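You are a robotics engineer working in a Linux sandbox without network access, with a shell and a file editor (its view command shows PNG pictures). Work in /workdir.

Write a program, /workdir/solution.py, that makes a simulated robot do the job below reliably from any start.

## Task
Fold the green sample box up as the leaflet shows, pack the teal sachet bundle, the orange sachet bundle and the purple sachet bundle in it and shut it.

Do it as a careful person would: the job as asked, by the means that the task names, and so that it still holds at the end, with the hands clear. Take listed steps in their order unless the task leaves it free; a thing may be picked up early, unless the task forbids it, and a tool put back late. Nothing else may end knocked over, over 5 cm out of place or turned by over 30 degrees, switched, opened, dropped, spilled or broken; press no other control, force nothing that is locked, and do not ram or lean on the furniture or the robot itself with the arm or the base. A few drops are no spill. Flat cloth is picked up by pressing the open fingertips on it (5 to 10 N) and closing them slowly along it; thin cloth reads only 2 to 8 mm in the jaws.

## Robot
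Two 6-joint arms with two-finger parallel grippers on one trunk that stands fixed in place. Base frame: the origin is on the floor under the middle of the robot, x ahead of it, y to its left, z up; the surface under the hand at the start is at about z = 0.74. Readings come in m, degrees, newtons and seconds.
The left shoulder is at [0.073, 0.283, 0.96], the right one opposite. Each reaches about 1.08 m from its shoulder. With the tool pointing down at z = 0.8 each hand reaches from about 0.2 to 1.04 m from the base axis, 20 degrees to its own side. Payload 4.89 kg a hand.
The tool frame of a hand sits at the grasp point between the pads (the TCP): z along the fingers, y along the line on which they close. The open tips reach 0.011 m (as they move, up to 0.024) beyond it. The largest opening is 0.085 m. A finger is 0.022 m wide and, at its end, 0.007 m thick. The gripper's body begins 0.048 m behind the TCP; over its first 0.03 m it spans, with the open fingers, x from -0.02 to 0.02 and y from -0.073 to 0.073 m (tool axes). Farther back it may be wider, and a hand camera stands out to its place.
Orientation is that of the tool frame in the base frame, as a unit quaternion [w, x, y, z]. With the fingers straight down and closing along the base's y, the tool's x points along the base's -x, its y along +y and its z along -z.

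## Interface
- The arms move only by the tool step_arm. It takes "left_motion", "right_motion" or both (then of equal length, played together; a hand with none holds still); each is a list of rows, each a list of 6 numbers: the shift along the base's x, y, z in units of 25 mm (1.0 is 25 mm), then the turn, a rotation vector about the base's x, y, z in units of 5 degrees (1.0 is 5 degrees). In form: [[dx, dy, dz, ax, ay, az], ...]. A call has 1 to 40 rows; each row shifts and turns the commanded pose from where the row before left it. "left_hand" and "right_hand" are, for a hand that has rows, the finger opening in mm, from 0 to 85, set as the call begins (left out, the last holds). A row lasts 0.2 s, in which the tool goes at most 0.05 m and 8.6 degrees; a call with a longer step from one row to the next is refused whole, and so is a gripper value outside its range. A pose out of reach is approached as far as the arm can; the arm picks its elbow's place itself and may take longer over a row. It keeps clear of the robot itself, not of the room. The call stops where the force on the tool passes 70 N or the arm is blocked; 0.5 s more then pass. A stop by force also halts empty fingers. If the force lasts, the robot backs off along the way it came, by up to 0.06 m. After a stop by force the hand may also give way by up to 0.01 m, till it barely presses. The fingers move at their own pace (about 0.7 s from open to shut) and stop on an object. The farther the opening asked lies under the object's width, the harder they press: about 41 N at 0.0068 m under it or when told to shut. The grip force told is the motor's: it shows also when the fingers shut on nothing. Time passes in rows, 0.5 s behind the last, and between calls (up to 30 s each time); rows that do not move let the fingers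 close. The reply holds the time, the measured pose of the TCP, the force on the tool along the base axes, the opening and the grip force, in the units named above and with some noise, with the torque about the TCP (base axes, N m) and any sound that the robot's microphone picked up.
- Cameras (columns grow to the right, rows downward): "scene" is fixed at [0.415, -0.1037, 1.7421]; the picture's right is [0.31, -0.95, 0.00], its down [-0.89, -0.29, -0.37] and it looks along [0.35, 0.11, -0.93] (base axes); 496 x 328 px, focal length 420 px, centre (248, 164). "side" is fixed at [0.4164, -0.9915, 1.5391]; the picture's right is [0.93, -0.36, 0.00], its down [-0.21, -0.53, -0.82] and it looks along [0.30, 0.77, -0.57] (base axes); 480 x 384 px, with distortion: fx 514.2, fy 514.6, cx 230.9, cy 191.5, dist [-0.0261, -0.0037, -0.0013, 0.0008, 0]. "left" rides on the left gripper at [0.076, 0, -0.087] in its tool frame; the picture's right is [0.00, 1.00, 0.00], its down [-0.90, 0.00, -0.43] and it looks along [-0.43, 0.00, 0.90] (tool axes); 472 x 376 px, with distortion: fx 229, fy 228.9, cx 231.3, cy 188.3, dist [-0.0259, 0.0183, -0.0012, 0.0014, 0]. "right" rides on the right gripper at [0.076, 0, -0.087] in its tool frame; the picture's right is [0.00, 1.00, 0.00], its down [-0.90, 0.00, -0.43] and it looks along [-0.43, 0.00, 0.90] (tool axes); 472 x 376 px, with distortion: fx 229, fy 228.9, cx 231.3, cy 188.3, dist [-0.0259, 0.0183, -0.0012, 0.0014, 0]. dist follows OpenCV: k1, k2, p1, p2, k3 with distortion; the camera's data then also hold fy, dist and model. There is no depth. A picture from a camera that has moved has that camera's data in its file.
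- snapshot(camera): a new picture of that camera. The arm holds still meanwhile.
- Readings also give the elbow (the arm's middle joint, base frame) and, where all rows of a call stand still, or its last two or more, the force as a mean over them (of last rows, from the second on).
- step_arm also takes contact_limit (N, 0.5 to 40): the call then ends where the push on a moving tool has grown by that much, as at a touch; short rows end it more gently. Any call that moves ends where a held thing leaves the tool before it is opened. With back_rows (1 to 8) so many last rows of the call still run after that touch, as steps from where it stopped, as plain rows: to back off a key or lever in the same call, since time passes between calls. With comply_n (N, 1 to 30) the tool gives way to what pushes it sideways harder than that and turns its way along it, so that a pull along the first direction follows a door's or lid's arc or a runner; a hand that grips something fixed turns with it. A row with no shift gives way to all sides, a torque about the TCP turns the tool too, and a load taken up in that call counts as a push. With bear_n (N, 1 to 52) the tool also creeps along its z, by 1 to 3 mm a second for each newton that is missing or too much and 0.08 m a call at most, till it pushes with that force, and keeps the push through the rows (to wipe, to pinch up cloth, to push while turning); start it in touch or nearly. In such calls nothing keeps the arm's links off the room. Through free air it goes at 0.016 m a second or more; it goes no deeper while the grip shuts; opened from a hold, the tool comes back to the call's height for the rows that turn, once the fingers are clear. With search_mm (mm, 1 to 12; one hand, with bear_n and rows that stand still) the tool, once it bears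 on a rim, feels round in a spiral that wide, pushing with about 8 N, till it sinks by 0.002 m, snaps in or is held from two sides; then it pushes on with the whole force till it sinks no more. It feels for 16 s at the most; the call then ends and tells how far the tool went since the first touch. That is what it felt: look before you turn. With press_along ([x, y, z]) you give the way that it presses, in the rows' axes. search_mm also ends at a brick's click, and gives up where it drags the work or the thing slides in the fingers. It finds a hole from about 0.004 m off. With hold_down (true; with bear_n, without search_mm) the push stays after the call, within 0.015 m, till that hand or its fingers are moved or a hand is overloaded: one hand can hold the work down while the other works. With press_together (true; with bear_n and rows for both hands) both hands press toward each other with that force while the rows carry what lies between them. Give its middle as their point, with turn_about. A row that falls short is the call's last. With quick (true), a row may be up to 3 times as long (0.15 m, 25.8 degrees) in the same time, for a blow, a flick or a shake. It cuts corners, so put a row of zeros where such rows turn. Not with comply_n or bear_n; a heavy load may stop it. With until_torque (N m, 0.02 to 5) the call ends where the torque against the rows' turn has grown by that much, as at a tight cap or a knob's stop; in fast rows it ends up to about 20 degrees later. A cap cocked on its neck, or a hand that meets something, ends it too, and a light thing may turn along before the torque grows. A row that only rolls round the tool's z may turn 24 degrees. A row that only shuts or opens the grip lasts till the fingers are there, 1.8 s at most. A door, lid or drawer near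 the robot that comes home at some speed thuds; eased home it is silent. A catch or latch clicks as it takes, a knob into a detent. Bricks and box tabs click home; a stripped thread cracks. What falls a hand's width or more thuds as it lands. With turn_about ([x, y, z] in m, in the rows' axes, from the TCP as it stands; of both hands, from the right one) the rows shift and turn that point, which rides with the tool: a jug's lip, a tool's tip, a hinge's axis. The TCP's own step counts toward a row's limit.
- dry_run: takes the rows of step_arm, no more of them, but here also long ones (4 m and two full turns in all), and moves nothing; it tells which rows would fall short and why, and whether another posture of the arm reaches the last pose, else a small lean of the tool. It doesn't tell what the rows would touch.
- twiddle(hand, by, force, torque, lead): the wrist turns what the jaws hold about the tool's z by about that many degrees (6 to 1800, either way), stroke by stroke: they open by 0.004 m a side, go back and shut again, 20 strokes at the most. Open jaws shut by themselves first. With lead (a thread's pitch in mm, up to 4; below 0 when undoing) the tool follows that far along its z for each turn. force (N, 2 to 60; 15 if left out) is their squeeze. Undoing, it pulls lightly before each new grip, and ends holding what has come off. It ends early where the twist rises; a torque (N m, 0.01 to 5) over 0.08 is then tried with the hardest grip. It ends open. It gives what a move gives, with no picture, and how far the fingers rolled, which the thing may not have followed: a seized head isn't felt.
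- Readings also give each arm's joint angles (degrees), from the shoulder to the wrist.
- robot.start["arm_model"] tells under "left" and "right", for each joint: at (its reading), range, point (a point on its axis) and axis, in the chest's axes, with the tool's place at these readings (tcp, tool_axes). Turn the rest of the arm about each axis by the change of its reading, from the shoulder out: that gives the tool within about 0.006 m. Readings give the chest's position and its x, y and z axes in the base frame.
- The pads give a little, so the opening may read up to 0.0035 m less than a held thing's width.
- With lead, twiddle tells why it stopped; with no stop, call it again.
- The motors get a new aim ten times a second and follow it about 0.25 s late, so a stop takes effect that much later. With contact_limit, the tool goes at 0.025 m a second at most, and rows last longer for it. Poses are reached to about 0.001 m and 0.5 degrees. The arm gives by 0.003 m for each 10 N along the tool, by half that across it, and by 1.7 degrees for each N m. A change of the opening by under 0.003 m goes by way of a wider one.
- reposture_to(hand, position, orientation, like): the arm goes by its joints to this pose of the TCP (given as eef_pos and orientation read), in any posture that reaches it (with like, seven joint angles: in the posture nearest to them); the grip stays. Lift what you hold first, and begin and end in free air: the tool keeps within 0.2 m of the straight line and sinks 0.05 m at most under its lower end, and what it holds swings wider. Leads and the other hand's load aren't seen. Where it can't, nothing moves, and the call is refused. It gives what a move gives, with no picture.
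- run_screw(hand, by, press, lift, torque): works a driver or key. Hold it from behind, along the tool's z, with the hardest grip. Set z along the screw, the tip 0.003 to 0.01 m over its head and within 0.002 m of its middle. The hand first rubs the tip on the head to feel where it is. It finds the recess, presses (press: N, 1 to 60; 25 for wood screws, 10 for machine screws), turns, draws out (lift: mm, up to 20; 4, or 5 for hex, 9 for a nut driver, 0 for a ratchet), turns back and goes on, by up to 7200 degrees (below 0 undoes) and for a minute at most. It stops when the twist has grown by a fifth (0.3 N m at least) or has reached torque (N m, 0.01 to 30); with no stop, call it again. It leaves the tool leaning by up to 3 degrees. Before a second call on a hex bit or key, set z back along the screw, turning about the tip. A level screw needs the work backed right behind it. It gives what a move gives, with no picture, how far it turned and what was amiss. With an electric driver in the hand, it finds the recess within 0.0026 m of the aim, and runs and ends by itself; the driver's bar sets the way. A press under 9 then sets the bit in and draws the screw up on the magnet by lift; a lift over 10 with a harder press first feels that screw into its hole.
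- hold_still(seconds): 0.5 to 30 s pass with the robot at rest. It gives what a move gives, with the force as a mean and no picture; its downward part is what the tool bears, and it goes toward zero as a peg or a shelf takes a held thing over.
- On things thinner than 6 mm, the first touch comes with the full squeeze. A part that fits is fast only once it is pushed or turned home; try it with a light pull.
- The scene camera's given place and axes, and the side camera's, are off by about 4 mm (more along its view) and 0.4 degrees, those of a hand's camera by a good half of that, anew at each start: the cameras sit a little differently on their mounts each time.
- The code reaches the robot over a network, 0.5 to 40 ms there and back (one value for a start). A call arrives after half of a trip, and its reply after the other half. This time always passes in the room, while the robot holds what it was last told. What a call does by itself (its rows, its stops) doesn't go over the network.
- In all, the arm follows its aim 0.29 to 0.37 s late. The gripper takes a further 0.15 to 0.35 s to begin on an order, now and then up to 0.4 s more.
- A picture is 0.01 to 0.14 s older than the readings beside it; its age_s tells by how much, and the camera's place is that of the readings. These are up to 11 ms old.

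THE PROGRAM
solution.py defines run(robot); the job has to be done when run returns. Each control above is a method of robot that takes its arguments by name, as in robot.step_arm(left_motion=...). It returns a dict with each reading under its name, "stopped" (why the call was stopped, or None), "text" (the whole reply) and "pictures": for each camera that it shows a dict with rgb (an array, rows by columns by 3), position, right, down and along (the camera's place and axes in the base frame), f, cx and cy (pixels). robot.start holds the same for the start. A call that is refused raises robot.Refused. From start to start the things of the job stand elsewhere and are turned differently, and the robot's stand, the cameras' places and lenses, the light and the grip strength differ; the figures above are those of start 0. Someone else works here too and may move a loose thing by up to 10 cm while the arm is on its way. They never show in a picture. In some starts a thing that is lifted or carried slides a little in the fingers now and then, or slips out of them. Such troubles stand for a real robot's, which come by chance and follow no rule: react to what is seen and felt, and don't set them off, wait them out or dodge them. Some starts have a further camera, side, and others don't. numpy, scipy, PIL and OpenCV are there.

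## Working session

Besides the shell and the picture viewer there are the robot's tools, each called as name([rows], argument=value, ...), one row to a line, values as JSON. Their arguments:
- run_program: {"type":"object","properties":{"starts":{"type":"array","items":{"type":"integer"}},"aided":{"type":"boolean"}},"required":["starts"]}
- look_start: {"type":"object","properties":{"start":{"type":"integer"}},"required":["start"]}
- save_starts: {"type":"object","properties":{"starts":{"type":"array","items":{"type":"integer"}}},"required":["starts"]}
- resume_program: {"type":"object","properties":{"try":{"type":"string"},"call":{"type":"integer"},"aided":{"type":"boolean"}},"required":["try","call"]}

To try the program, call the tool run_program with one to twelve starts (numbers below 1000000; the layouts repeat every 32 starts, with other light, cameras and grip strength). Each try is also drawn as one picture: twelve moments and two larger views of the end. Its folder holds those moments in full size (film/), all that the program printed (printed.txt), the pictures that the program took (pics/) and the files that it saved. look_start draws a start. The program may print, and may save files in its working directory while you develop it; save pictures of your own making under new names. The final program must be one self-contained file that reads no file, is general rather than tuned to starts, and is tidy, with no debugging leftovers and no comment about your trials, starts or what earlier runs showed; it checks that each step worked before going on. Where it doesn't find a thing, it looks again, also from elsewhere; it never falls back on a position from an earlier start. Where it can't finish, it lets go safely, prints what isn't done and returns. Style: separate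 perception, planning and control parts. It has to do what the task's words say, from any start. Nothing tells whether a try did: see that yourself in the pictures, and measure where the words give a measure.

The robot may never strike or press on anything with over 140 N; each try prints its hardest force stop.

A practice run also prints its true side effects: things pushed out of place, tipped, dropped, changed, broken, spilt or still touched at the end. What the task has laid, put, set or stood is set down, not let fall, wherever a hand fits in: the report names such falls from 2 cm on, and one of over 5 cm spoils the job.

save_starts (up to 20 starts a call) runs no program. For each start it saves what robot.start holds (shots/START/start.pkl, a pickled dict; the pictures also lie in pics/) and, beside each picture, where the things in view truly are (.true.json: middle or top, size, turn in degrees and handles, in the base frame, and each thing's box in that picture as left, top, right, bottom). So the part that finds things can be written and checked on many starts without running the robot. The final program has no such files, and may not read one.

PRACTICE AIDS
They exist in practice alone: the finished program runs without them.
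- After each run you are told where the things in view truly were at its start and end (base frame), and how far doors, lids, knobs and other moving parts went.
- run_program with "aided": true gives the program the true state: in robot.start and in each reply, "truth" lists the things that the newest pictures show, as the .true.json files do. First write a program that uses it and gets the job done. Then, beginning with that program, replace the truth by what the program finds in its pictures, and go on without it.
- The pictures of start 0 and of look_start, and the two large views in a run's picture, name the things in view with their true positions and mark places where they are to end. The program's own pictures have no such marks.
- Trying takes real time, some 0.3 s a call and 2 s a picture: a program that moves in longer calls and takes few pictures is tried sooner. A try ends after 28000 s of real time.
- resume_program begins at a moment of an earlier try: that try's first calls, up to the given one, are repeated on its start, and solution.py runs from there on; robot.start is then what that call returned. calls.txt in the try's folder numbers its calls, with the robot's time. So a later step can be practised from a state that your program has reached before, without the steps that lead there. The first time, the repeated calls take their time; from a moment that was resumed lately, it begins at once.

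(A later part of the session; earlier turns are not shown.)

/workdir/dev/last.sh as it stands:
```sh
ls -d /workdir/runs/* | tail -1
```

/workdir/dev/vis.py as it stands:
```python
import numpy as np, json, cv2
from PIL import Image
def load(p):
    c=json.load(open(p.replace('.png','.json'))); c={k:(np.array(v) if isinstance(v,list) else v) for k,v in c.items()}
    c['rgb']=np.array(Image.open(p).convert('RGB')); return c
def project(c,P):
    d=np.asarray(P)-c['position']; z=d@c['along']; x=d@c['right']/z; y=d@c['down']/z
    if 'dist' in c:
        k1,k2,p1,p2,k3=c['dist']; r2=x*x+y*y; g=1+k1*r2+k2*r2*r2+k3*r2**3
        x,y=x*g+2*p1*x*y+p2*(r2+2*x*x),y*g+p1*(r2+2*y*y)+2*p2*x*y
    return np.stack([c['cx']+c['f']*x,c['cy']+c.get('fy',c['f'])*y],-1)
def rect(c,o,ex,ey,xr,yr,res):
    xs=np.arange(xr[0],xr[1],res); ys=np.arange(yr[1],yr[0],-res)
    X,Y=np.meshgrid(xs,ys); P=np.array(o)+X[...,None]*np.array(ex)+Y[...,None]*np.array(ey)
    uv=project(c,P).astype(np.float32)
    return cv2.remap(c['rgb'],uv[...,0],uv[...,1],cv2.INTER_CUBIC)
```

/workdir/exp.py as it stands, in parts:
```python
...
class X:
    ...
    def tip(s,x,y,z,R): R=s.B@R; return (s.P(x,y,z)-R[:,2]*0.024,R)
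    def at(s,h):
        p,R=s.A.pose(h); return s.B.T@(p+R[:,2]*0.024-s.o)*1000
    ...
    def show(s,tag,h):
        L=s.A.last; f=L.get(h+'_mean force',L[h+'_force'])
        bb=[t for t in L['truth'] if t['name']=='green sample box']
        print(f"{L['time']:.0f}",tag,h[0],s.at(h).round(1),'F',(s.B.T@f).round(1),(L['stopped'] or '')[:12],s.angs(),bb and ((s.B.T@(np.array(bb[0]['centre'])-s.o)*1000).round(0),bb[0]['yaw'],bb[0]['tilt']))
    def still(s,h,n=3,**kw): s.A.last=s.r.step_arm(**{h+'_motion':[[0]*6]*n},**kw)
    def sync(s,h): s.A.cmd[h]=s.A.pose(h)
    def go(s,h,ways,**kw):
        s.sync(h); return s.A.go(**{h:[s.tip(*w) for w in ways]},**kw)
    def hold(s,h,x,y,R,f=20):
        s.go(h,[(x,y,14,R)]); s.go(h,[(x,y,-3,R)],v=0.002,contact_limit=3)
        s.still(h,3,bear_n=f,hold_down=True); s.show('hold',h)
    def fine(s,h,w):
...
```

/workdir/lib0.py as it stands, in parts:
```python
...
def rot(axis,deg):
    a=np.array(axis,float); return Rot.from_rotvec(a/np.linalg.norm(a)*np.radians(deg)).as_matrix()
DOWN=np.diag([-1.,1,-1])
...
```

run_program(starts=[0], aided=true)

```text
start 0: the program ran to its end; ended at 92 s after 47 calls; force stops 0; side effects: sample is still touched; picture: runs/007_start0/film.png
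truly, at the start (base frame, m): green sample box middle [0.701, -0.052, 0.741], turned -75.0 degrees; teal sachet bundle middle [0.761, 0.212, 0.751], turned -124.0 degrees; green sample box inside top [0.704, -0.051, 0.743], turned -75.0 degrees; orange sachet bundle middle [0.944, 0.346, 0.751], turned 16.0 degrees; purple sachet bundle middle [0.915, -0.265, 0.751], turned 174.0 degrees; green sample box right front ear middle [0.659, -0.195, 0.741], turned to -0.0 degrees (shut 90.0, open 0.0); green sample box right inner wall middle [0.752, -0.242, 0.741], turned to 0.0 degrees (shut 90.0, open 0.0); green sample box right wall top middle [0.744, -0.213, 0.741], turned to 0.0 degrees (shut 90.0, open 0.0); green sample box right outer wall middle [0.736, -0.183, 0.741], turned to -0.0 degrees (shut 90.0, open 0.0); green sample box right back ear middle [0.809, -0.154, 0.741], turned to 0.0 degrees (shut 90.0, open 0.0); green sample box front wall middle [0.625, -0.072, 0.741], turned to 0.0 degrees (shut 90.0, open 0.0); green sample box left inner wall middle [0.649, 0.138, 0.741], turned to 0.0 degrees (shut 90.0, open 0.0); green sample box left wall top middle [0.657, 0.11, 0.741], turned to -0.0 degrees (shut 90.0, open 0.0); green sample box left back ear middle [0.742, 0.092, 0.741], turned to 0.0 degrees (shut 90.0, open 0.0); green sample box left outer wall middle [0.665, 0.08, 0.741], turned to -0.0 degrees (shut 90.0, open 0.0); green sample box left lid wing middle [0.822, 0.102, 0.741], turned to 0.0 degrees (shut 90.0, open 0.0)
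truly, at the end (base frame, m): green sample box middle [0.704, -0.058, 0.741], turned -75.0 degrees; teal sachet bundle middle [0.761, 0.212, 0.751], turned -124.0 degrees; green sample box inside top [0.708, -0.057, 0.743], turned -75.0 degrees; orange sachet bundle middle [0.944, 0.346, 0.751], turned 16.0 degrees; purple sachet bundle middle [0.915, -0.265, 0.751], turned 174.0 degrees; green sample box left outer wall middle [0.668, 0.073, 0.742], turned to 0.3 degrees (shut 90.0, open 0.0); green sample box right front ear middle [0.663, -0.201, 0.742], turned to 0.0 degrees (shut 90.0, open 0.0); green sample box front wall middle [0.628, -0.079, 0.742], turned to 0.0 degrees (shut 90.0, open 0.0); green sample box left back ear middle [0.746, 0.085, 0.742], turned to 0.1 degrees (shut 90.0, open 0.0); green sample box left wall top middle [0.66, 0.103, 0.742], turned to -0.0 degrees (shut 90.0, open 0.0); green sample box left front ear middle [0.596, 0.044, 0.742], turned to 0.0 degrees (shut 90.0, open 0.0); green sample box back wall middle [0.78, -0.037, 0.742], turned to 0.0 degrees (shut 90.0, open 0.0); green sample box left inner wall middle [0.652, 0.132, 0.742], turned to -0.0 degrees (shut 90.0, open 0.0); green sample box right outer wall middle [0.74, -0.189, 0.742], turned to 0.0 degrees (shut 90.0, open 0.0); green sample box left lid wing middle [0.825, 0.096, 0.742], turned to 0.0 degrees (shut 90.0, open 0.0); green sample box right wall top middle [0.748, -0.219, 0.742], turned to 0.5 degrees (shut 90.0, open 0.0)
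truly, parts that move: green sample box right front ear turns from 90 (shut) to 0 (open) degrees: -0 at the start, -0 to -0 on the way, 0 at the end; green sample box right inner wall turns from 90 (shut) to 0 (open) degrees: 0 at the start, 0 to 2.4 on the way, 0.6 at the end; green sample box right wall top turns from 90 (shut) to 0 (open) degrees: 0 at the start, 0 to 2.6 on the way, 0.5 at the end; green sample box right outer wall turns from 90 (shut) to 0 (open) degrees: -0 at the start, -0 to 2.3 on the way, 0 at the end; green sample box right back ear turns from 90 (shut) to 0 (open) degrees: 0 at the start, 0 to 0 on the way, 0 at the end; green sample box front wall turns from 90 (shut) to 0 (open) degrees: 0 at the start, 0 to 0.1 on the way, 0 at the end; green sample box left inner wall turns from 90 (shut) to 0 (open) degrees: 0 at the start, 0 to 0 on the way, -0 at the end; green sample box left wall top turns from 90 (shut) to 0 (open) degrees: -0 at the start, -0 to -0 on the way, -0 at the end
., 1.]), -75.0, 0)
11 side r [234.6  26.3   0. ] F [0.2 0.  1.6] stopped in r  (array([4., 1., 1.]), -75.0, 0)
11 l l [-52.7   4.    3.3] F [-7.9  0.4 23.3] stopped in r  (array([4., 1., 1.]), -75.0, 0)
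12 bear r [233.8  26.5  -0.1] F [2.8 0.1 3.1]   (array([4., 1., 1.]), -75.0, 0)
15 bear r [232.7  26.2   9.2] F [4.8 1.4 0.5]  riw=2.4 rwt=2.6 row=2.3 (array([4., 1., 1.]), -75.0, 0)
18 bear r [230.8  25.6  23.9] F [ 0.6 -0.3  0.7]   (array([4., 1., 1.]), -75.0, 0)
18 l l [-52.4   4.    3.3] F [-7.2 -0.  23.6]   (array([4., 1., 1.]), -75.0, 0)
21 push r [199.2  25.3  30.3] F [-0.1  0.2 -0.2]   (array([5., 1., 1.]), -75.0, 0)
24 push r [170.6  24.8  29.1] F [-0.2 -0.1  0.1]   (array([5., 1., 1.]), -75.0, 0)
27 push r [139.5  25.9  30. ] F [0.  0.  0.1]   (array([5., 1., 1.]), -75.0, 0)
30 push r [111.2  25.1  31.4] F [ 0.3 -0.4 -0. ]   (array([5., 1., 1.]), -75.0, 0)

33 back r [239.5  24.2  30.2] F [-0.5  0.1  0.3]   (array([5., 1., 1.]), -75.0, 0)
36 wait l [-51.5   3.9   3.4] F [-6.1 -0.1 25.2]   (array([5., 1., 1.]), -75.0, 0)
40 wait l [-51.4   4.    3.4] F [-5.9 -0.  25. ]   (array([5., 1., 1.]), -75.0, 0)

46 touch r [  68.6 -122.4    0.3] F [0.4 0.1 0.5] stopped in r  (array([6., 2., 1.]), -75.0, 0)
48 side r [  70.4 -111.2    0.3] F [ 0.   0.8 -0.5] stopped in r  (array([6., 2., 1.]), -75.0, 0)
52 bear r [ 70.9 -98.1  10.1] F [0.8 0.4 0.2]   (array([6., 2., 1.]), -75.0, 0)
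54 bear r [ 70.3 -90.2  25.5] F [-0.8  0.7 -0.3]   (array([7., 1., 1.]), -75.0, 0)
56 push r [ 69.4 -93.8  34.4] F [0.1 0.  0.3]   (array([7., 1., 1.]), -75.0, 0)
58    back r [  71.2 -116.1   36.6] F [0.1 0.1 0.3]   (array([7., 1., 1.]), -75.0, 0)
61 push r [ 69.1 -79.7  33.5] F [-0.1 -0.3 -0.3]   (array([7., 1., 1.]), -75.0, 0)
62    back r [  70.6 -114.6   35.3] F [-0.2  0.4  0.1]   (array([7., 1., 1.]), -75.0, 0)
66 push r [ 68.8 -60.9  34.4] F [0.  0.1 0.1]   (array([7., 1., 1.]), -75.0, 0)
68    back r [  68.4 -113.3   35.5] F [0.2 0.1 0. ]   (array([7., 1., 1.]), -75.0, 0)
73 push r [ 73.7 -45.7  36.5] F [-0.1 -0.1 -0.1]   (array([7., 1., 1.]), -75.0, 0)
74    back r [  69.5 -114.    33.8] F [ 0.4 -0.3 -0.3]   (array([7., 1., 1.]), -75.0, 0)
79 push r [ 69.3 -30.8  36.1] F [-0.3  0.3  0.2]   (array([7., 1., 1.]), -75.0, 0)
81    back r [  72.1 -115.7   35. ] F [ 0.9 -0.  -0.4]   (array([7., 1., 1.]), -75.0, 0)
87 wait l [-50.2   4.1   3.3] F [-4.1  0.  26.9]   (array([7., 1., 1.]), -75.0, 0)
92 wait l [-50.1   4.    3.3] F [-3.9  0.1 27. ]   (array([7., 1., 1.]), -75.0, 0)
```

```bash
cd /workdir; head -14 $(sh dev/last.sh)/printed.txt | cut -c1-200
```

```text
6 hold l [-53.7   3.9   3.4] F [-4.4 -0.7 13.9]   (array([3., 1., 1.]), -75.0, 0)
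9 touch r [239.4  25.2  -0.1] F [-1.1 -0.9  0.4] stopped in r  (array([4., 1., 1.]), -75.0, 0)
9 l l [-52.8   4.    3.3] F [-8.3  0.2 23.5] stopped in r  (array([4., 1., 1.]), -75.0, 0)
11 side r [234.6  26.3   0. ] F [0.2 0.  1.6] stopped in r  (array([4., 1., 1.]), -75.0, 0)
11 l l [-52.7   4.    3.3] F [-7.9  0.4 23.3] stopped in r  (array([4., 1., 1.]), -75.0, 0)
12 bear r [233.8  26.5  -0.1] F [2.8 0.1 3.1]   (array([4., 1., 1.]), -75.0, 0)
15 bear r [232.7  26.2   9.2] F [4.8 1.4 0.5]  riw=2.4 rwt=2.6 row=2.3 (array([4., 1., 1.]), -75.0, 0)
18 bear r [230.8  25.6  23.9] F [ 0.6 -0.3  0.7]   (array([4., 1., 1.]), -75.0, 0)
18 l l [-52.4   4.    3.3] F [-7.2 -0.  23.6]   (array([4., 1., 1.]), -75.0, 0)
21 push r [199.2  25.3  30.3] F [-0.1  0.2 -0.2]   (array([5., 1., 1.]), -75.0, 0)
24 push r [170.6  24.8  29.1] F [-0.2 -0.1  0.1]   (array([5., 1., 1.]), -75.0, 0)
27 push r [139.5  25.9  30. ] F [0.  0.  0.1]   (array([5., 1., 1.]), -75.0, 0)
30 push r [111.2  25.1  31.4] F [ 0.3 -0.4 -0. ]   (array([5., 1., 1.]), -75.0, 0)
```

```bash
cd /workdir; sed -i 's/bear_n=f,hold_down=True/bear_n=f,hold_down=True,press_along=[0,0,-1]/' exp.py
cat > solution.py <<'E'
import sys; sys.path.insert(0,"/workdir")
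from exp import *
def run(robot):
    x=X(robot); A=x.A
    RL=rot([0,1,0],-30)@rot([0,0,1],90)@DOWN
    RR=rot([0,0,1],90)@DOWN
    RF=DOWN
    A.go(left=x.tip(-60,0,40,RL),right=x.tip(70,-122,40,RF),lh=0,rh=0)
    x.hold('left',-60,0,RL,30)
    h='right'
    x.go(h,[(70,-122,8,RF)]); x.go(h,[(70,-122,-4,RF)],v=0.002,contact_limit=2); x.show('touch',h); x.show('l','left')
    x.go(h,[(70,-105,0.2,RF)],v=0.002,contact_limit=4); x.show('side',h)
    d=list(x.B@[0,1,0])
    x.still(h,6,bear_n=10,press_along=d); x.show('bear',h)
    for k in range(6):
        A.last=robot.step_arm(right_motion=[[0,0,1/25,0,0,0]]*4+[[0]*6]*4,bear_n=10,press_along=d); x.show('bear',h)
    x.show('l','left')
    for yy in (-95,-80,-60,-45,-30):
        x.go(h,[(70,yy,35,RF)],v=0.005); x.still(h,6); x.show('push',h)
        x.go(h,[(70,-115,35,RF)],v=0.02); x.show('   back',h)
    for i in range(2):
        A.last=robot.hold_still(seconds=5); x.show('wait','left')
E
```

```text
(no output)
```

run_program(starts=[0], aided=true)

```text
start 0: the program ran to its end; ended at 70 s after 31 calls; force stops 0; side effects: sample is still touched; picture: runs/008_start0/film.png
truly, at the start (base frame, m): green sample box middle [0.701, -0.052, 0.741], turned -75.0 degrees; teal sachet bundle middle [0.761, 0.212, 0.751], turned -124.0 degrees; green sample box inside top [0.704, -0.051, 0.743], turned -75.0 degrees; orange sachet bundle middle [0.944, 0.346, 0.751], turned 16.0 degrees; purple sachet bundle middle [0.915, -0.265, 0.751], turned 174.0 degrees; green sample box right front ear middle [0.659, -0.195, 0.741], turned to -0.0 degrees (shut 90.0, open 0.0); green sample box right inner wall middle [0.752, -0.242, 0.741], turned to 0.0 degrees (shut 90.0, open 0.0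); green sample box right wall top middle [0.744, -0.213, 0.741], turned to 0.0 degrees (shut 90.0, open 0.0); green sample box right outer wall middle [0.736, -0.183, 0.741], turned to -0.0 degrees (shut 90.0, open 0.0); green sample box right back ear middle [0.809, -0.154, 0.741], turned to 0.0 degrees (shut 90.0, open 0.0); green sample box front wall middle [0.625, -0.072, 0.741], turned to 0.0 degrees (shut 90.0, open 0.0); green sample box left inner wall middle [0.649, 0.138, 0.741], turned to 0.0 degrees (shut 90.0, open 0.0); green sample box left wall top middle [0.657, 0.11, 0.741], turned to -0.0 degrees (shut 90.0, open 0.0); green sample box left back ear middle [0.742, 0.092, 0.741], turned to 0.0 degrees (shut 90.0, open 0.0); green sample box left outer wall middle [0.665, 0.08, 0.741], turned to -0.0 degrees (shut 90.0, open 0.0); green sample box left lid wing middle [0.822, 0.102, 0.741], turned to 0.0 degrees (shut 90.0, open 0.0)
truly, at the end (base frame, m): green sample box middle [0.704, -0.051, 0.741], turned -74.0 degrees; teal sachet bundle middle [0.761, 0.212, 0.751], turned -124.0 degrees; green sample box inside top [0.707, -0.05, 0.743], turned -74.0 degrees; orange sachet bundle middle [0.944, 0.346, 0.751], turned 16.0 degrees; purple sachet bundle middle [0.915, -0.265, 0.751], turned 174.0 degrees; green sample box left outer wall middle [0.667, 0.08, 0.742], turned to 0.1 degrees (shut 90.0, open 0.0); green sample box right front ear middle [0.664, -0.195, 0.742], turned to -0.0 degrees (shut 90.0, open 0.0); green sample box front wall middle [0.628, -0.073, 0.742], turned to 0.5 degrees (shut 90.0, open 0.0); green sample box left back ear middle [0.744, 0.092, 0.742], turned to 0.0 degrees (shut 90.0, open 0.0); green sample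 box left wall top middle [0.658, 0.109, 0.742], turned to -0.0 degrees (shut 90.0, open 0.0); green sample box left front ear middle [0.594, 0.05, 0.742], turned to 0.0 degrees (shut 90.0, open 0.0); green sample box back wall middle [0.78, -0.03, 0.741], turned to 0.0 degrees (shut 90.0, open 0.0); green sample box left inner wall middle [0.65, 0.138, 0.742], turned to -0.0 degrees (shut 90.0, open 0.0); green sample box right outer wall middle [0.741, -0.182, 0.742], turned to 0.1 degrees (shut 90.0, open 0.0); green sample box left lid wing middle [0.823, 0.104, 0.741], turned to 0.0 degrees (shut 90.0, open 0.0); green sample box right wall top middle [0.749, -0.212, 0.742], turned to -0.0 degrees (shut 90.0, open 0.0)
truly, parts that move: green sample box right front ear turns from 90 (shut) to 0 (open) degrees: -0 at the start, -0 to -0 on the way, -0 at the end; green sample box right inner wall turns from 90 (shut) to 0 (open) degrees: 0 at the start, 0 to 0 on the way, -0 at the end; green sample box right wall top turns from 90 (shut) to 0 (open) degrees: 0 at the start, 0 to 0 on the way, -0 at the end; green sample box right outer wall turns from 90 (shut) to 0 (open) degrees: -0 at the start, -0 to 0.2 on the way, 0.1 at the end; green sample box right back ear turns from 90 (shut) to 0 (open) degrees: 0 at the start, 0 to 0 on the way, 0 at the end; green sample box front wall turns from 90 (shut) to 0 (open) degrees: 0 at the start, 0 to 0.6 on the way, 0.5 at the end; green sample box left inner wall turns from 90 (shut) to 0 (open) degrees: 0 at the start, 0 to 0 on the way, -0 at the end; green sample box left wall top turns from 90 (shut) to 0 (open) degrees: -0 at the start, -0 to -0 on the way, -0 at the end
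6 hold l [-58.5   2.1   3. ] F [-3.  -4.3 18.2]   (array([0., 0., 1.]), -75.0, 0)
10 touch r [  69.3 -120.7   -0.3] F [-0.4 -0.9  0. ] stopped in r  (array([0., 0., 1.]), -75.0, 0)
10 l l [-58.4   2.2   3. ] F [-4.5 -6.  31.5] stopped in r  (array([0., 0., 1.]), -75.0, 0)
11 side r [  70.4 -119.     0. ] F [0.9 0.3 0.9] stopped in r  (array([0., 0., 1.]), -75.0, 0)
13 bear r [  70.8 -111.2   -0.1] F [ 0.8 -3.8  2.9]   (array([0., 1., 1.]), -75.0, 0)
15 bear r [ 71.2 -97.9   3.5] F [-0.2  0.3 -0. ]   (array([-0.,  2.,  1.]), -74.0, 0)
17 bear r [ 70.8 -75.7   8. ] F [-0.1  0.2 -0.2]   (array([-0.,  2.,  1.]), -74.0, 0)
20 bear r [ 70.9 -54.4  12.2] F [-0.   0.1  0.1]   (array([-0.,  2.,  1.]), -74.0, 0)
22 bear r [ 70.9 -33.3  15.8] F [ 0.   0.3 -0. ]   (array([-0.,  2.,  1.]), -74.0, 0)
24 bear r [ 70.9 -12.4  19.4] F [-0.   0.2  0. ]   (array([-0.,  2.,  1.]), -74.0, 0)
26 bear r [70.6  8.9 24. ] F [-0.1  0.3 -0.1]   (array([-0.,  2.,  1.]), -74.0, 0)
26 l l [-58.3   3.9   3.2] F [-2.8 -2.7 30.4]   (array([-0.,  2.,  1.]), -74.0, 0)
33 push r [ 69.5 -95.7  34.5] F [-0.3 -0.1 -0.3]   (array([-0.,  2.,  1.]), -74.0, 0)
34    back r [  70.5 -116.2   34.6] F [ 0.3 -0.2  0.5]   (array([-0.,  2.,  1.]), -74.0, 0)
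38 push r [ 70.9 -79.4  35.4] F [ 0.1 -0.1  0.1]   (array([-0.,  2.,  1.]), -74.0, 0)
39    back r [  72.3 -114.6   35.9] F [-0.2 -0.3  0.1]   (array([-0.,  2.,  1.]), -74.0, 0)
43 push r [ 67.9 -58.9  33.7] F [ 0.2  0.1 -0.2]   (array([-0.,  2.,  1.]), -74.0, 0)
45    back r [  70.3 -116.4   35.3] F [ 0.6 -0.2 -0.1]   (array([-0.,  2.,  1.]), -74.0, 0)
50 push r [ 70.7 -44.4  36.4] F [ 0.1 -0.1 -0. ]   (array([-0.,  2.,  1.]), -74.0, 0)
51    back r [  70.4 -116.7   35.6] F [ 0.8 -0.1 -0.4]   (array([-0.,  2.,  1.]), -74.0, 0)
57 push r [ 68.  -29.4  34.9] F [-0.2 -0.1 -0. ]   (array([-0.,  2.,  1.]), -74.0, 0)
59    back r [  69.8 -114.8   33.9] F [ 0.9  0.5 -0.1]   (array([-0.,  3.,  1.]), -74.0, 0)
64 wait l [-58.    4.2   3.3] F [-0.8 -2.5 30.2]   (array([-0.,  3.,  1.]), -74.0, 0)
70 wait l [-58.    4.2   3.3] F [-0.6 -2.4 30.2]   (array([-0.,  3.,  1.]), -74.0, 0)
```

```bash
cd /workdir; cat > solution.py <<'E'
import sys; sys.path.insert(0,"/workdir")
from exp import *
def run(robot):
    x=X(robot); A=x.A
    h='right'
    def probe(tag,X0,Y0,R,z0=14):
        x.go(h,[(X0,Y0,z0,R)]); x.go(h,[(X0,Y0,-6,R)],v=0.002,contact_limit=3)
        x.still(h,8,bear_n=3,press_along=[0,0,-1]); a=x.at(h)[2]; f=A.last['right_force'][2]
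        x.still(h,8,bear_n=15,press_along=[0,0,-1]); b=x.at(h)[2]; g=A.last['right_force'][2]
        print(tag,round(a,2),f,round(b,2),g,A.last['right_opening'])
        x.go(h,[(X0,Y0,z0,R)])
    A.go(right=x.tip(250,-80,40,DOWN),rh=0)
    probe('table',250,-80,DOWN); probe('card',60,0,DOWN); probe('table',250,-80,DOWN)
    for t in (10,20,30,45,60): probe(f'thick {t}',250,-80,rot([0,1,0],t)@rot([0,0,1],90)@DOWN,18)
    for t in (10,20,30,45): probe(f'wide {t}',250,-80,rot([0,1,0],t)@rot([0,0,1],0)@DOWN,18)
    for op in (20,40,60,85):
        A.go(right=x.tip(270,-60,30,DOWN),rh=op); x.still(h,4); x.go(h,[(270,-60,5,DOWN)]); x.go(h,[(270,-60,-20,DOWN)],v=0.002,contact_limit=3); x.still(h,8,bear_n=3,press_along=[0,0,-1]); print('open',op,x.at(h)[2].round(2),A.last['right_opening']); x.go(h,[(270,-60,30,DOWN)])
    # close-ups of the right fingers with the left camera
    def campose(cam,target,roll_y):
        a=np.array(target,float)-cam; a/=np.linalg.norm(a)
        y=np.array(roll_y,float); y-=a*(a@y); y/=np.linalg.norm(y)
        C=np.c_[y,np.cross(a,y),a]; Ct=np.c_[[0,1,0],[-0.903,0,-0.43],[-0.43,0,0.903]]
        R=Rot.from_matrix(C@Ct.T).as_matrix()
        return np.array(cam)-R@np.array([0.076,0,-0.087]),R
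    x.sync(h); x.sync('left')
    A.go(right=([0.65,-0.1,1.0],DOWN@rot([0,0,1],90)),rh=0)
    A.go(left=campose(np.array([0.65,0.09,1.0]),[0.65,-0.1,1.0],[1,0,0]))
    for op in (0,20,50,85):
        x.still(h,5,right_hand=op); robot.snapshot(camera='left'); print(A.last['right_eef_pos'],A.last['right_orientation'])
    x.sync(h); A.go(right=([0.65,-0.1,1.0],DOWN),rh=0); x.still(h); robot.snapshot(camera='left'); print(A.last['right_eef_pos'],A.last['right_orientation'])
E
```

```text
(no output)
```

run_program(starts=[0])

```text
start 0: the program crashed; ended at 0 s after 0 calls; force stops 0; side effects: none; picture: runs/009_start0/film.png
truly, at the start (base frame, m): green sample box middle [0.701, -0.052, 0.741], turned -75.0 degrees; teal sachet bundle middle [0.761, 0.212, 0.751], turned -124.0 degrees; green sample box inside top [0.704, -0.051, 0.743], turned -75.0 degrees; orange sachet bundle middle [0.944, 0.346, 0.751], turned 16.0 degrees; purple sachet bundle middle [0.915, -0.265, 0.751], turned 174.0 degrees; green sample box right front ear middle [0.659, -0.195, 0.741], turned to -0.0 degrees (shut 90.0, open 0.0); green sample box right inner wall middle [0.752, -0.242, 0.741], turned to 0.0 degrees (shut 90.0, open 0.0); green sample box right wall top middle [0.744, -0.213, 0.741], turned to 0.0 degrees (shut 90.0, open 0.0); green sample box right outer wall middle [0.736, -0.183, 0.741], turned to -0.0 degrees (shut 90.0, open 0.0); green sample box right back ear middle [0.809, -0.154, 0.741], turned to 0.0 degrees (shut 90.0, open 0.0); green sample box front wall middle [0.625, -0.072, 0.741], turned to 0.0 degrees (shut 90.0, open 0.0); green sample box left inner wall middle [0.649, 0.138, 0.741], turned to 0.0 degrees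 (shut 90.0, open 0.0); green sample box left wall top middle [0.657, 0.11, 0.741], turned to -0.0 degrees (shut 90.0, open 0.0); green sample box left back ear middle [0.742, 0.092, 0.741], turned to 0.0 degrees (shut 90.0, open 0.0); green sample box left outer wall middle [0.665, 0.08, 0.741], turned to -0.0 degrees (shut 90.0, open 0.0); green sample box left lid wing middle [0.822, 0.102, 0.741], turned to 0.0 degrees (shut 90.0, open 0.0)
truly, at the end (base frame, m): green sample box middle [0.701, -0.052, 0.741], turned -75.0 degrees; teal sachet bundle middle [0.761, 0.212, 0.751], turned -124.0 degrees; green sample box inside top [0.704, -0.051, 0.743], turned -75.0 degrees; orange sachet bundle middle [0.944, 0.346, 0.751], turned 16.0 degrees; purple sachet bundle middle [0.915, -0.265, 0.751], turned 174.0 degrees; green sample box right front ear middle [0.659, -0.195, 0.741], turned to -0.0 degrees (shut 90.0, open 0.0); green sample box right inner wall middle [0.752, -0.242, 0.741], turned to 0.0 degrees (shut 90.0, open 0.0); green sample box right wall top middle [0.744, -0.213, 0.741], turned to 0.0 degrees (shut 90.0, open 0.0); green sample box right outer wall middle [0.736, -0.183, 0.741], turned to -0.0 degrees (shut 90.0, open 0.0); green sample box right back ear middle [0.809, -0.154, 0.741], turned to 0.0 degrees (shut 90.0, open 0.0); green sample box front wall middle [0.625, -0.072, 0.741], turned to 0.0 degrees (shut 90.0, open 0.0); green sample box left inner wall middle [0.649, 0.138, 0.741], turned to 0.0 degrees (shut 90.0, open 0.0); green sample box left wall top middle [0.657, 0.11, 0.741], turned to -0.0 degrees (shut 90.0, open 0.0); green sample box left back ear middle [0.742, 0.092, 0.741], turned to 0.0 degrees (shut 90.0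, open 0.0); green sample box left outer wall middle [0.665, 0.08, 0.741], turned to -0.0 degrees (shut 90.0, open 0.0); green sample box left lid wing middle [0.822, 0.102, 0.741], turned to 0.0 degrees (shut 90.0, open 0.0)
truly, parts that move: green sample box right front ear turns from 90 (shut) to 0 (open) degrees: -0 at the start, -0 to -0 on the way, -0 at the end; green sample box right inner wall turns from 90 (shut) to 0 (open) degrees: 0 at the start, 0 to 0 on the way, 0 at the end; green sample box right wall top turns from 90 (shut) to 0 (open) degrees: 0 at the start, 0 to 0 on the way, 0 at the end; green sample box right outer wall turns from 90 (shut) to 0 (open) degrees: -0 at the start, -0 to -0 on the way, -0 at the end; green sample box right back ear turns from 90 (shut) to 0 (open) degrees: 0 at the start, 0 to 0 on the way, 0 at the end; green sample box front wall turns from 90 (shut) to 0 (open) degrees: 0 at the start, 0 to 0 on the way, 0 at the end; green sample box left inner wall turns from 90 (shut) to 0 (open) degrees: 0 at the start, 0 to 0 on the way, 0 at the end; green sample box left wall top turns from 90 (shut) to 0 (open) degrees: -0 at the start, -0 to -0 on the way, -0 at the end
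Traceback (most recent call last):
  File "solution.py", line 4, in run
    x=X(robot); A=x.A
  File "/workdir/exp.py", line 6, in __init__
    s.r=robot; s.A=Arms(robot); s.ang={}; s.frame(robot.start)
                                          ~~~~~~~^^^^^^^^^^^^^
  File "/workdir/exp.py", line 8, in frame
    b=[t for t in r['truth'] if t['name']=='green sample box']
                  ~^^^^^^^^^
KeyError: 'truth'
```

run_program(starts=[0], aided=true)

```text
start 0: the program ran to its end; ended at 165 s after 98 calls; force stops 0; side effects: none; picture: runs/010_start0/film.png
truly, at the start (base frame, m): green sample box middle [0.701, -0.052, 0.741], turned -75.0 degrees; teal sachet bundle middle [0.761, 0.212, 0.751], turned -124.0 degrees; green sample box inside top [0.704, -0.051, 0.743], turned -75.0 degrees; orange sachet bundle middle [0.944, 0.346, 0.751], turned 16.0 degrees; purple sachet bundle middle [0.915, -0.265, 0.751], turned 174.0 degrees; green sample box right front ear middle [0.659, -0.195, 0.741], turned to -0.0 degrees (shut 90.0, open 0.0); green sample box right inner wall middle [0.752, -0.242, 0.741], turned to 0.0 degrees (shut 90.0, open 0.0); green sample box right wall top middle [0.744, -0.213, 0.741], turned to 0.0 degrees (shut 90.0, open 0.0); green sample box right outer wall middle [0.736, -0.183, 0.741], turned to -0.0 degrees (shut 90.0, open 0.0); green sample box right back ear middle [0.809, -0.154, 0.741], turned to 0.0 degrees (shut 90.0, open 0.0); green sample box front wall middle [0.625, -0.072, 0.741], turned to 0.0 degrees (shut 90.0, open 0.0); green sample box left inner wall middle [0.649, 0.138, 0.741], turned to 0.0 degrees (shut 90.0, open 0.0); green sample box left wall top middle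 [0.657, 0.11, 0.741], turned to -0.0 degrees (shut 90.0, open 0.0); green sample box left back ear middle [0.742, 0.092, 0.741], turned to 0.0 degrees (shut 90.0, open 0.0); green sample box left outer wall middle [0.665, 0.08, 0.741], turned to -0.0 degrees (shut 90.0, open 0.0); green sample box left lid wing middle [0.822, 0.102, 0.741], turned to 0.0 degrees (shut 90.0, open 0.0)
truly, at the end (base frame, m): green sample box middle [0.701, -0.052, 0.742], turned -75.0 degrees; teal sachet bundle middle [0.761, 0.212, 0.751], turned -124.0 degrees; green sample box inside top [0.705, -0.051, 0.743], turned -75.0 degrees; orange sachet bundle middle [0.944, 0.346, 0.751], turned 16.0 degrees; purple sachet bundle middle [0.915, -0.265, 0.751], turned 174.0 degrees; green sample box front wall middle [0.625, -0.072, 0.742], turned to 0.0 degrees (shut 90.0, open 0.0); green sample box right front ear middle [0.659, -0.195, 0.742], turned to 0.0 degrees (shut 90.0, open 0.0); green sample box right outer wall middle [0.736, -0.183, 0.742], turned to 0.0 degrees (shut 90.0, open 0.0); green sample box back wall middle [0.777, -0.031, 0.742], turned to 0.0 degrees (shut 90.0, open 0.0); green sample box right wall top middle [0.744, -0.213, 0.742], turned to -0.0 degrees (shut 90.0, open 0.0); green sample box left front ear middle [0.593, 0.051, 0.742], turned to 0.0 degrees (shut 90.0, open 0.0); green sample box right back ear middle [0.809, -0.154, 0.742], turned to 0.0 degrees (shut 90.0, open 0.0); green sample box left outer wall middle [0.665, 0.08, 0.742], turned to 0.0 degrees (shut 90.0, open 0.0); green sample box right inner wall middle [0.752, -0.242, 0.742], turned to -0.0 degrees (shut 90.0, open 0.0); green sample box left wall top middle [0.657, 0.11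, 0.742], turned to -0.0 degrees (shut 90.0, open 0.0); green sample box left back ear middle [0.742, 0.092, 0.742], turned to 0.0 degrees (shut 90.0, open 0.0)
truly, parts that move: green sample box right front ear turns from 90 (shut) to 0 (open) degrees: -0 at the start, -0 to -0 on the way, 0 at the end; green sample box right inner wall turns from 90 (shut) to 0 (open) degrees: 0 at the start, 0 to 0 on the way, -0 at the end; green sample box right wall top turns from 90 (shut) to 0 (open) degrees: 0 at the start, 0 to 0 on the way, -0 at the end; green sample box right outer wall turns from 90 (shut) to 0 (open) degrees: -0 at the start, -0 to -0 on the way, 0 at the end; green sample box right back ear turns from 90 (shut) to 0 (open) degrees: 0 at the start, 0 to 0 on the way, 0 at the end; green sample box front wall turns from 90 (shut) to 0 (open) degrees: 0 at the start, 0 to 0 on the way, 0 at the end; green sample box left inner wall turns from 90 (shut) to 0 (open) degrees: 0 at the start, 0 to 0 on the way, -0 at the end; green sample box left wall top turns from 90 (shut) to 0 (open) degrees: -0 at the start, -0 to -0 on the way, -0 at the end
table -0.3 2.0 -0.4 13.6 0.0001
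card 2.9 3.5 2.6 14.7 0.0001
table 0.0 2.0 -0.1 14.0 0.0001
thick 10 0.24 2.8 0.14 14.1 0.0001
thick 20 1.25 2.4 1.08 15.3 0.0001
thick 30 1.87 2.1 1.82 14.3 0.0001
thick 45 3.37 3.1 3.29 18.2 0.0001
thick 60 9.22 2.9 5.99 16.7 0.0001
wide 10 1.66 3.3 1.55 13.8 0.0001
wide 20 3.66 2.7 3.56 14.6 0.0001
wide 30 5.29 2.0 5.33 15.9 0.0001
wide 45 7.67 2.6 7.63 15.2 0.0001
open 20 0.2 0.0201
open 40 -1.6 0.0398
open 60 -5.0 0.06
open 85 -13.1 0.0852
[0.6512, -0.1014, 1.0001] [0.001, 0.707, 0.708, 0.003]
[0.6512, -0.1014, 1.0001] [0.0, 0.707, 0.708, 0.003]
[0.6512, -0.1014, 1.0001] [0.001, 0.707, 0.708, 0.003]
[0.6512, -0.1014, 1.0001] [0.001, 0.707, 0.708, 0.003]
[0.6501, -0.0996, 0.9982] [0.0, 0.002, 1.0, -0.003]
```

```bash
cd /workdir; python3 - <<'E'
import sys,glob; sys.path.insert(0,'dev')
from vis import *
d=sorted(glob.glob('runs/*'))[-1]
fs=sorted(glob.glob(d+'/pics/*_left.png'))[1:]
outs=[]
for f in fs:
    c=load(f); res=0.0003
    o=rect(c,[0.65,-0.1,1.0],[1,0,0],[0,0,1],(-0.1,0.1),(-0.04,0.15),res).copy()
    o=(255*(o/255)**0.6).astype(np.uint8)
    for x in np.arange(-0.1,0.1,0.02):
        u=int((x+0.1)/res); cv2.line(o,(u,0),(u,700),(255,0,0)); cv2.putText(o,f'{x*1000:.0f}',(u,24),0,0.4,(255,255,0))
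    for y in np.arange(-0.04,0.15,0.02):
        v=int((0.15-y)/res); cv2.line(o,(0,v),(700,v),(255,0,0)); cv2.putText(o,f'{y*1000:.0f}',(2,v),0,0.4,(255,255,0))
    outs.append(o)
outs.append(outs[0]*0)
Image.fromarray(np.vstack([np.hstack(outs[:3]),np.hstack(outs[3:6])])).save('dev/a.png')
E
```

```text
(no output)
```

View /workdir/dev/a.png

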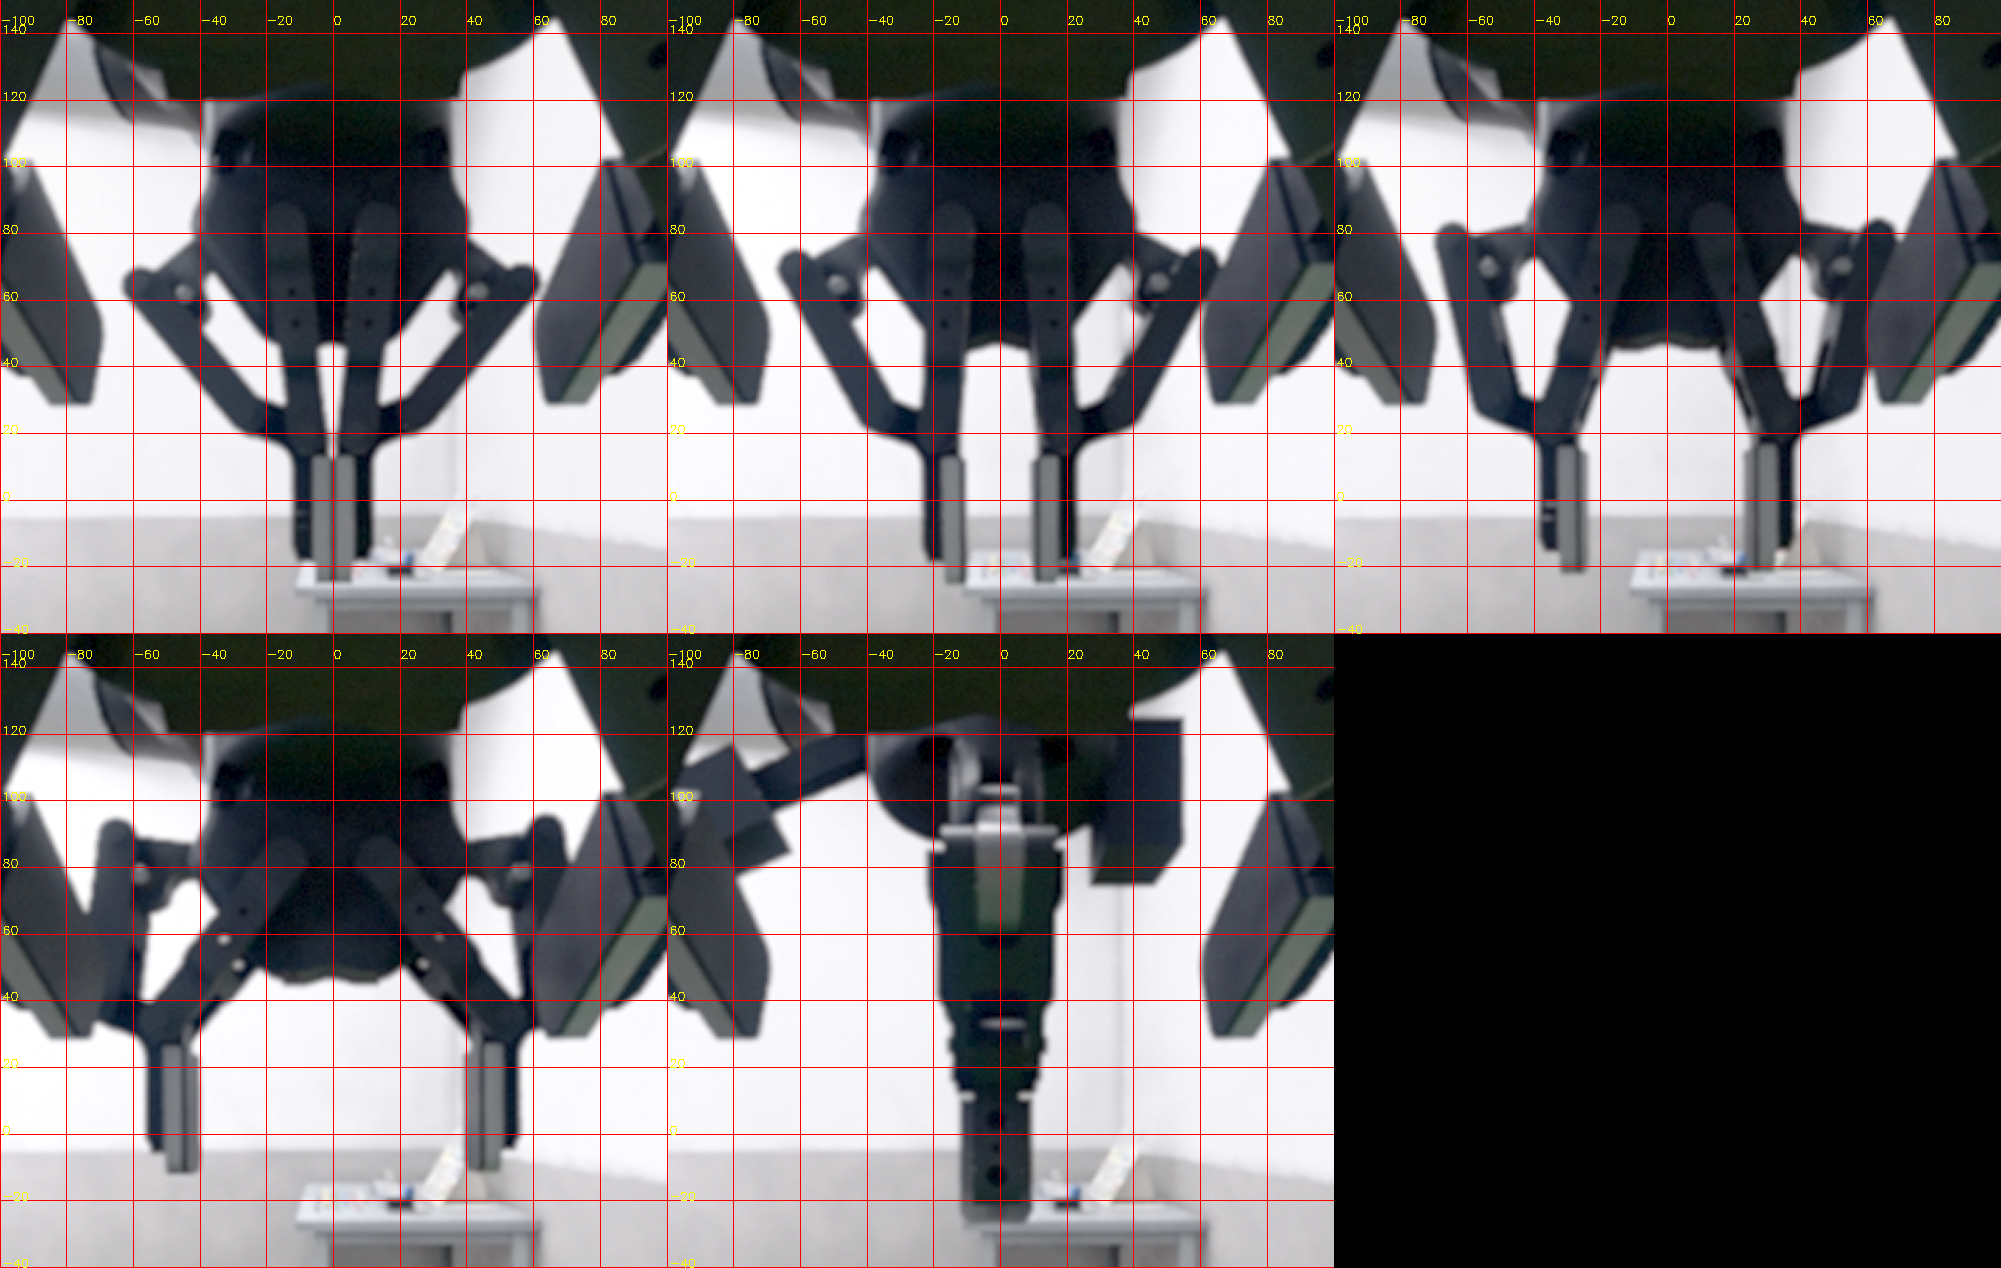

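```bash
cd /workdir; cat > solution.py <<'E'
import sys; sys.path.insert(0,"/workdir")
from exp import *
def run(robot):
    x=X(robot); A=x.A
    RL=rot([0,1,0],-30)@rot([0,0,1],90)@DOWN
    RF=rot([0,0,1],90)@DOWN
    A.go(left=x.tip(-60,20,40,RL),right=x.tip(70,-126,40,RF),lh=0,rh=0)
    x.hold('left',-60,20,RL,30)
    h='right'
    x.go(h,[(70,-126,8,RF)]); x.go(h,[(70,-126,-4,RF)],v=0.002,contact_limit=2); x.show('touch',h); x.show('l','left')
    x.go(h,[(70,-121,0.7,RF)]);x.go(h,[(70,-105,0.7,RF)],v=0.001,contact_limit=4); x.show('side',h)
    d=list(x.B@[0,1,0])
    x.still(h,6,bear_n=8,press_along=d); x.show('bear',h)
    for k in range(6):
        A.last=robot.step_arm(right_motion=[[0,0,1/25,0,0,0]]*4+[[0]*6]*3,bear_n=8,press_along=d); x.show('bear',h)
    x.show('l','left')
    for yy in (-95,-80,-60,-45,-30):
        x.go(h,[(70,yy,35,RF)],v=0.005); x.still(h,6); x.show('push',h)
        x.go(h,[(70,-120,35,RF)],v=0.02); x.show('   back',h)
    for i in range(2):
        A.last=robot.hold_still(seconds=5); x.show('wait','left')
E
```

```text
(no output)
```

run_program(starts=[0], aided=true)

```text
start 0: the program ran to its end; ended at 69 s after 32 calls; force stops 0; side effects: sample is still touched; picture: runs/011_start0/film.png
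truly, at the start (base frame, m): green sample box middle [0.701, -0.052, 0.741], turned -75.0 degrees; teal sachet bundle middle [0.761, 0.212, 0.751], turned -124.0 degrees; green sample box inside top [0.704, -0.051, 0.743], turned -75.0 degrees; orange sachet bundle middle [0.944, 0.346, 0.751], turned 16.0 degrees; purple sachet bundle middle [0.915, -0.265, 0.751], turned 174.0 degrees; green sample box right front ear middle [0.659, -0.195, 0.741], turned to -0.0 degrees (shut 90.0, open 0.0); green sample box right inner wall middle [0.752, -0.242, 0.741], turned to 0.0 degrees (shut 90.0, open 0.0); green sample box right wall top middle [0.744, -0.213, 0.741], turned to 0.0 degrees (shut 90.0, open 0.0); green sample box right outer wall middle [0.736, -0.183, 0.741], turned to -0.0 degrees (shut 90.0, open 0.0); green sample box right back ear middle [0.809, -0.154, 0.741], turned to 0.0 degrees (shut 90.0, open 0.0); green sample box front wall middle [0.625, -0.072, 0.741], turned to 0.0 degrees (shut 90.0, open 0.0); green sample box left inner wall middle [0.649, 0.138, 0.741], turned to 0.0 degrees (shut 90.0, open 0.0); green sample box left wall top middle [0.657, 0.11, 0.741], turned to -0.0 degrees (shut 90.0, open 0.0); green sample box left back ear middle [0.742, 0.092, 0.741], turned to 0.0 degrees (shut 90.0, open 0.0); green sample box left outer wall middle [0.665, 0.08, 0.741], turned to -0.0 degrees (shut 90.0, open 0.0); green sample box left lid wing middle [0.822, 0.102, 0.741], turned to 0.0 degrees (shut 90.0, open 0.0)
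truly, at the end (base frame, m): green sample box middle [0.705, -0.051, 0.741], turned -73.0 degrees; teal sachet bundle middle [0.761, 0.212, 0.751], turned -124.0 degrees; green sample box inside top [0.709, -0.05, 0.743], turned -73.0 degrees; orange sachet bundle middle [0.944, 0.346, 0.751], turned 16.0 degrees; purple sachet bundle middle [0.915, -0.265, 0.751], turned 174.0 degrees; green sample box left outer wall middle [0.666, 0.079, 0.742], turned to 0.1 degrees (shut 90.0, open 0.0); green sample box left back ear middle [0.743, 0.093, 0.742], turned to 0.1 degrees (shut 90.0, open 0.0); green sample box back wall middle [0.781, -0.029, 0.741], turned to 0.0 degrees (shut 90.0, open 0.0); green sample box right front ear middle [0.667, -0.196, 0.742], turned to -0.0 degrees (shut 90.0, open 0.0); green sample box front wall middle [0.63, -0.074, 0.742], turned to 0.9 degrees (shut 90.0, open 0.0); green sample box left wall top middle [0.657, 0.108, 0.742], turned to -0.0 degrees (shut 90.0, open 0.0); green sample box left front ear middle [0.594, 0.048, 0.742], turned to 0.0 degrees (shut 90.0, open 0.0); green sample box left inner wall middle [0.648, 0.137, 0.742], turned to -0.0 degrees (shut 90.0, open 0.0); green sample box left lid wing middle [0.822, 0.106, 0.741], turned to 0.0 degrees (shut 90.0, open 0.0); green sample box lid middle [0.855, -0.006, 0.742], turned to -0.0 degrees (shut 90.0, open 0.0); green sample box right outer wall middle [0.744, -0.182, 0.742], turned to 0.2 degrees (shut 90.0, open 0.0)
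truly, parts that move: green sample box right front ear turns from 90 (shut) to 0 (open) degrees: -0 at the start, -0 to -0 on the way, -0 at the end; green sample box right inner wall turns from 90 (shut) to 0 (open) degrees: 0 at the start, 0 to 0 on the way, 0 at the end; green sample box right wall top turns from 90 (shut) to 0 (open) degrees: 0 at the start, 0 to 0 on the way, -0 at the end; green sample box right outer wall turns from 90 (shut) to 0 (open) degrees: -0 at the start, -0 to 0.3 on the way, 0.2 at the end; green sample box right back ear turns from 90 (shut) to 0 (open) degrees: 0 at the start, 0 to 0 on the way, 0 at the end; green sample box front wall turns from 90 (shut) to 0 (open) degrees: 0 at the start, 0 to 1.9 on the way, 0.9 at the end; green sample box left inner wall turns from 90 (shut) to 0 (open) degrees: 0 at the start, 0 to 0 on the way, -0 at the end; green sample box left wall top turns from 90 (shut) to 0 (open) degrees: -0 at the start, -0 to -0 on the way, -0 at the end
6 hold l [-58.6  22.5   3.2] F [-2.8 -4.1 18. ]   (array([0., 0., 1.]), -75.0, 0)
9 touch r [  69.6 -125.4   -0.3] F [-0.9 -0.1  1.8] stopped in r  (array([0., 0., 1.]), -75.0, 0)
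9 l l [-58.6  22.5   3.1] F [-4.6 -6.5 31.1] stopped in r  (array([0., 0., 1.]), -75.0, 0)
12 side r [  70.6 -118.5   -0.1] F [-1.   1.2  1.5] stopped in r  (array([0., 0., 1.]), -75.0, 0)
14 bear r [  71.5 -115.6   -0.1] F [ 1.1 -4.8  2.5]   (array([0., 1., 1.]), -74.0, 0)
16 bear r [  71.6 -113.2    2.4] F [ 2.8 -6.1 -0.8]  fw=1.9 (array([-0.,  3.,  1.]), -74.0, 0)
18 bear r [  70.6 -105.6    7.9] F [ 0.  -0.2  0.2]   (array([0., 4., 1.]), -73.0, 0)
20 bear r [ 71.1 -90.3  12.1] F [ 0.   0.3 -0. ]   (array([0., 4., 1.]), -73.0, 0)
22 bear r [ 70.4 -75.7  15.7] F [-0.1  0.1  0. ]   (array([0., 4., 1.]), -73.0, 0)
24 bear r [ 71.1 -60.4  20. ] F [-0.1  0.3 -0.2]   (array([0., 4., 1.]), -73.0, 0)
26 bear r [ 70.5 -45.5  23.8] F [-0.4  0.2  0.1]   (array([0., 4., 1.]), -73.0, 0)
26 l l [-58.5  24.7   3.1] F [-2.5 -0.9 28.8]   (array([0., 4., 1.]), -73.0, 0)
31 push r [ 70.2 -95.1  34.2] F [ 0.  -0.   0.1]   (array([0., 4., 1.]), -73.0, 0)
32    back r [  70.1 -119.5   36.6] F [-0.4  0.   1.3]   (array([0., 4., 1.]), -73.0, 0)
36 push r [ 69.2 -79.   33.8] F [-0.   0.2  0. ]   (array([0., 4., 1.]), -73.0, 0)
37    back r [  69.7 -119.5   34.8] F [ 0.1  0.2 -0.7]   (array([0., 4., 1.]), -73.0, 0)
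42 push r [ 70.7 -60.3  34.2] F [ 0.  -0.1 -0.2]   (array([0., 4., 1.]), -73.0, 0)
43    back r [  68.5 -119.3   35.5] F [1.1 0.4 0.3]   (array([0., 4., 1.]), -73.0, 0)
48 push r [ 71.5 -47.   35.8] F [ 0.1  0.  -0. ]   (array([0., 4., 1.]), -73.0, 0)
50    back r [  69.8 -120.7   35.4] F [ 1.1  1.  -0.3]   (array([0., 4., 1.]), -73.0, 0)
56 push r [ 69.4 -29.2  36.2] F [-0.   0.2 -0.1]   (array([0., 4., 1.]), -73.0, 0)
58    back r [  70.9 -121.    34.9] F [-0.6  0.4 -0.2]   (array([0., 4., 1.]), -73.0, 0)
63 wait l [-58.3  24.6   3.2] F [-2.  -0.3 28.9]   (array([0., 4., 1.]), -73.0, 0)
69 wait l [-58.3  24.6   3.2] F [-1.9 -0.3 28.9]   (array([0., 4., 1.]), -73.0, 0)
```

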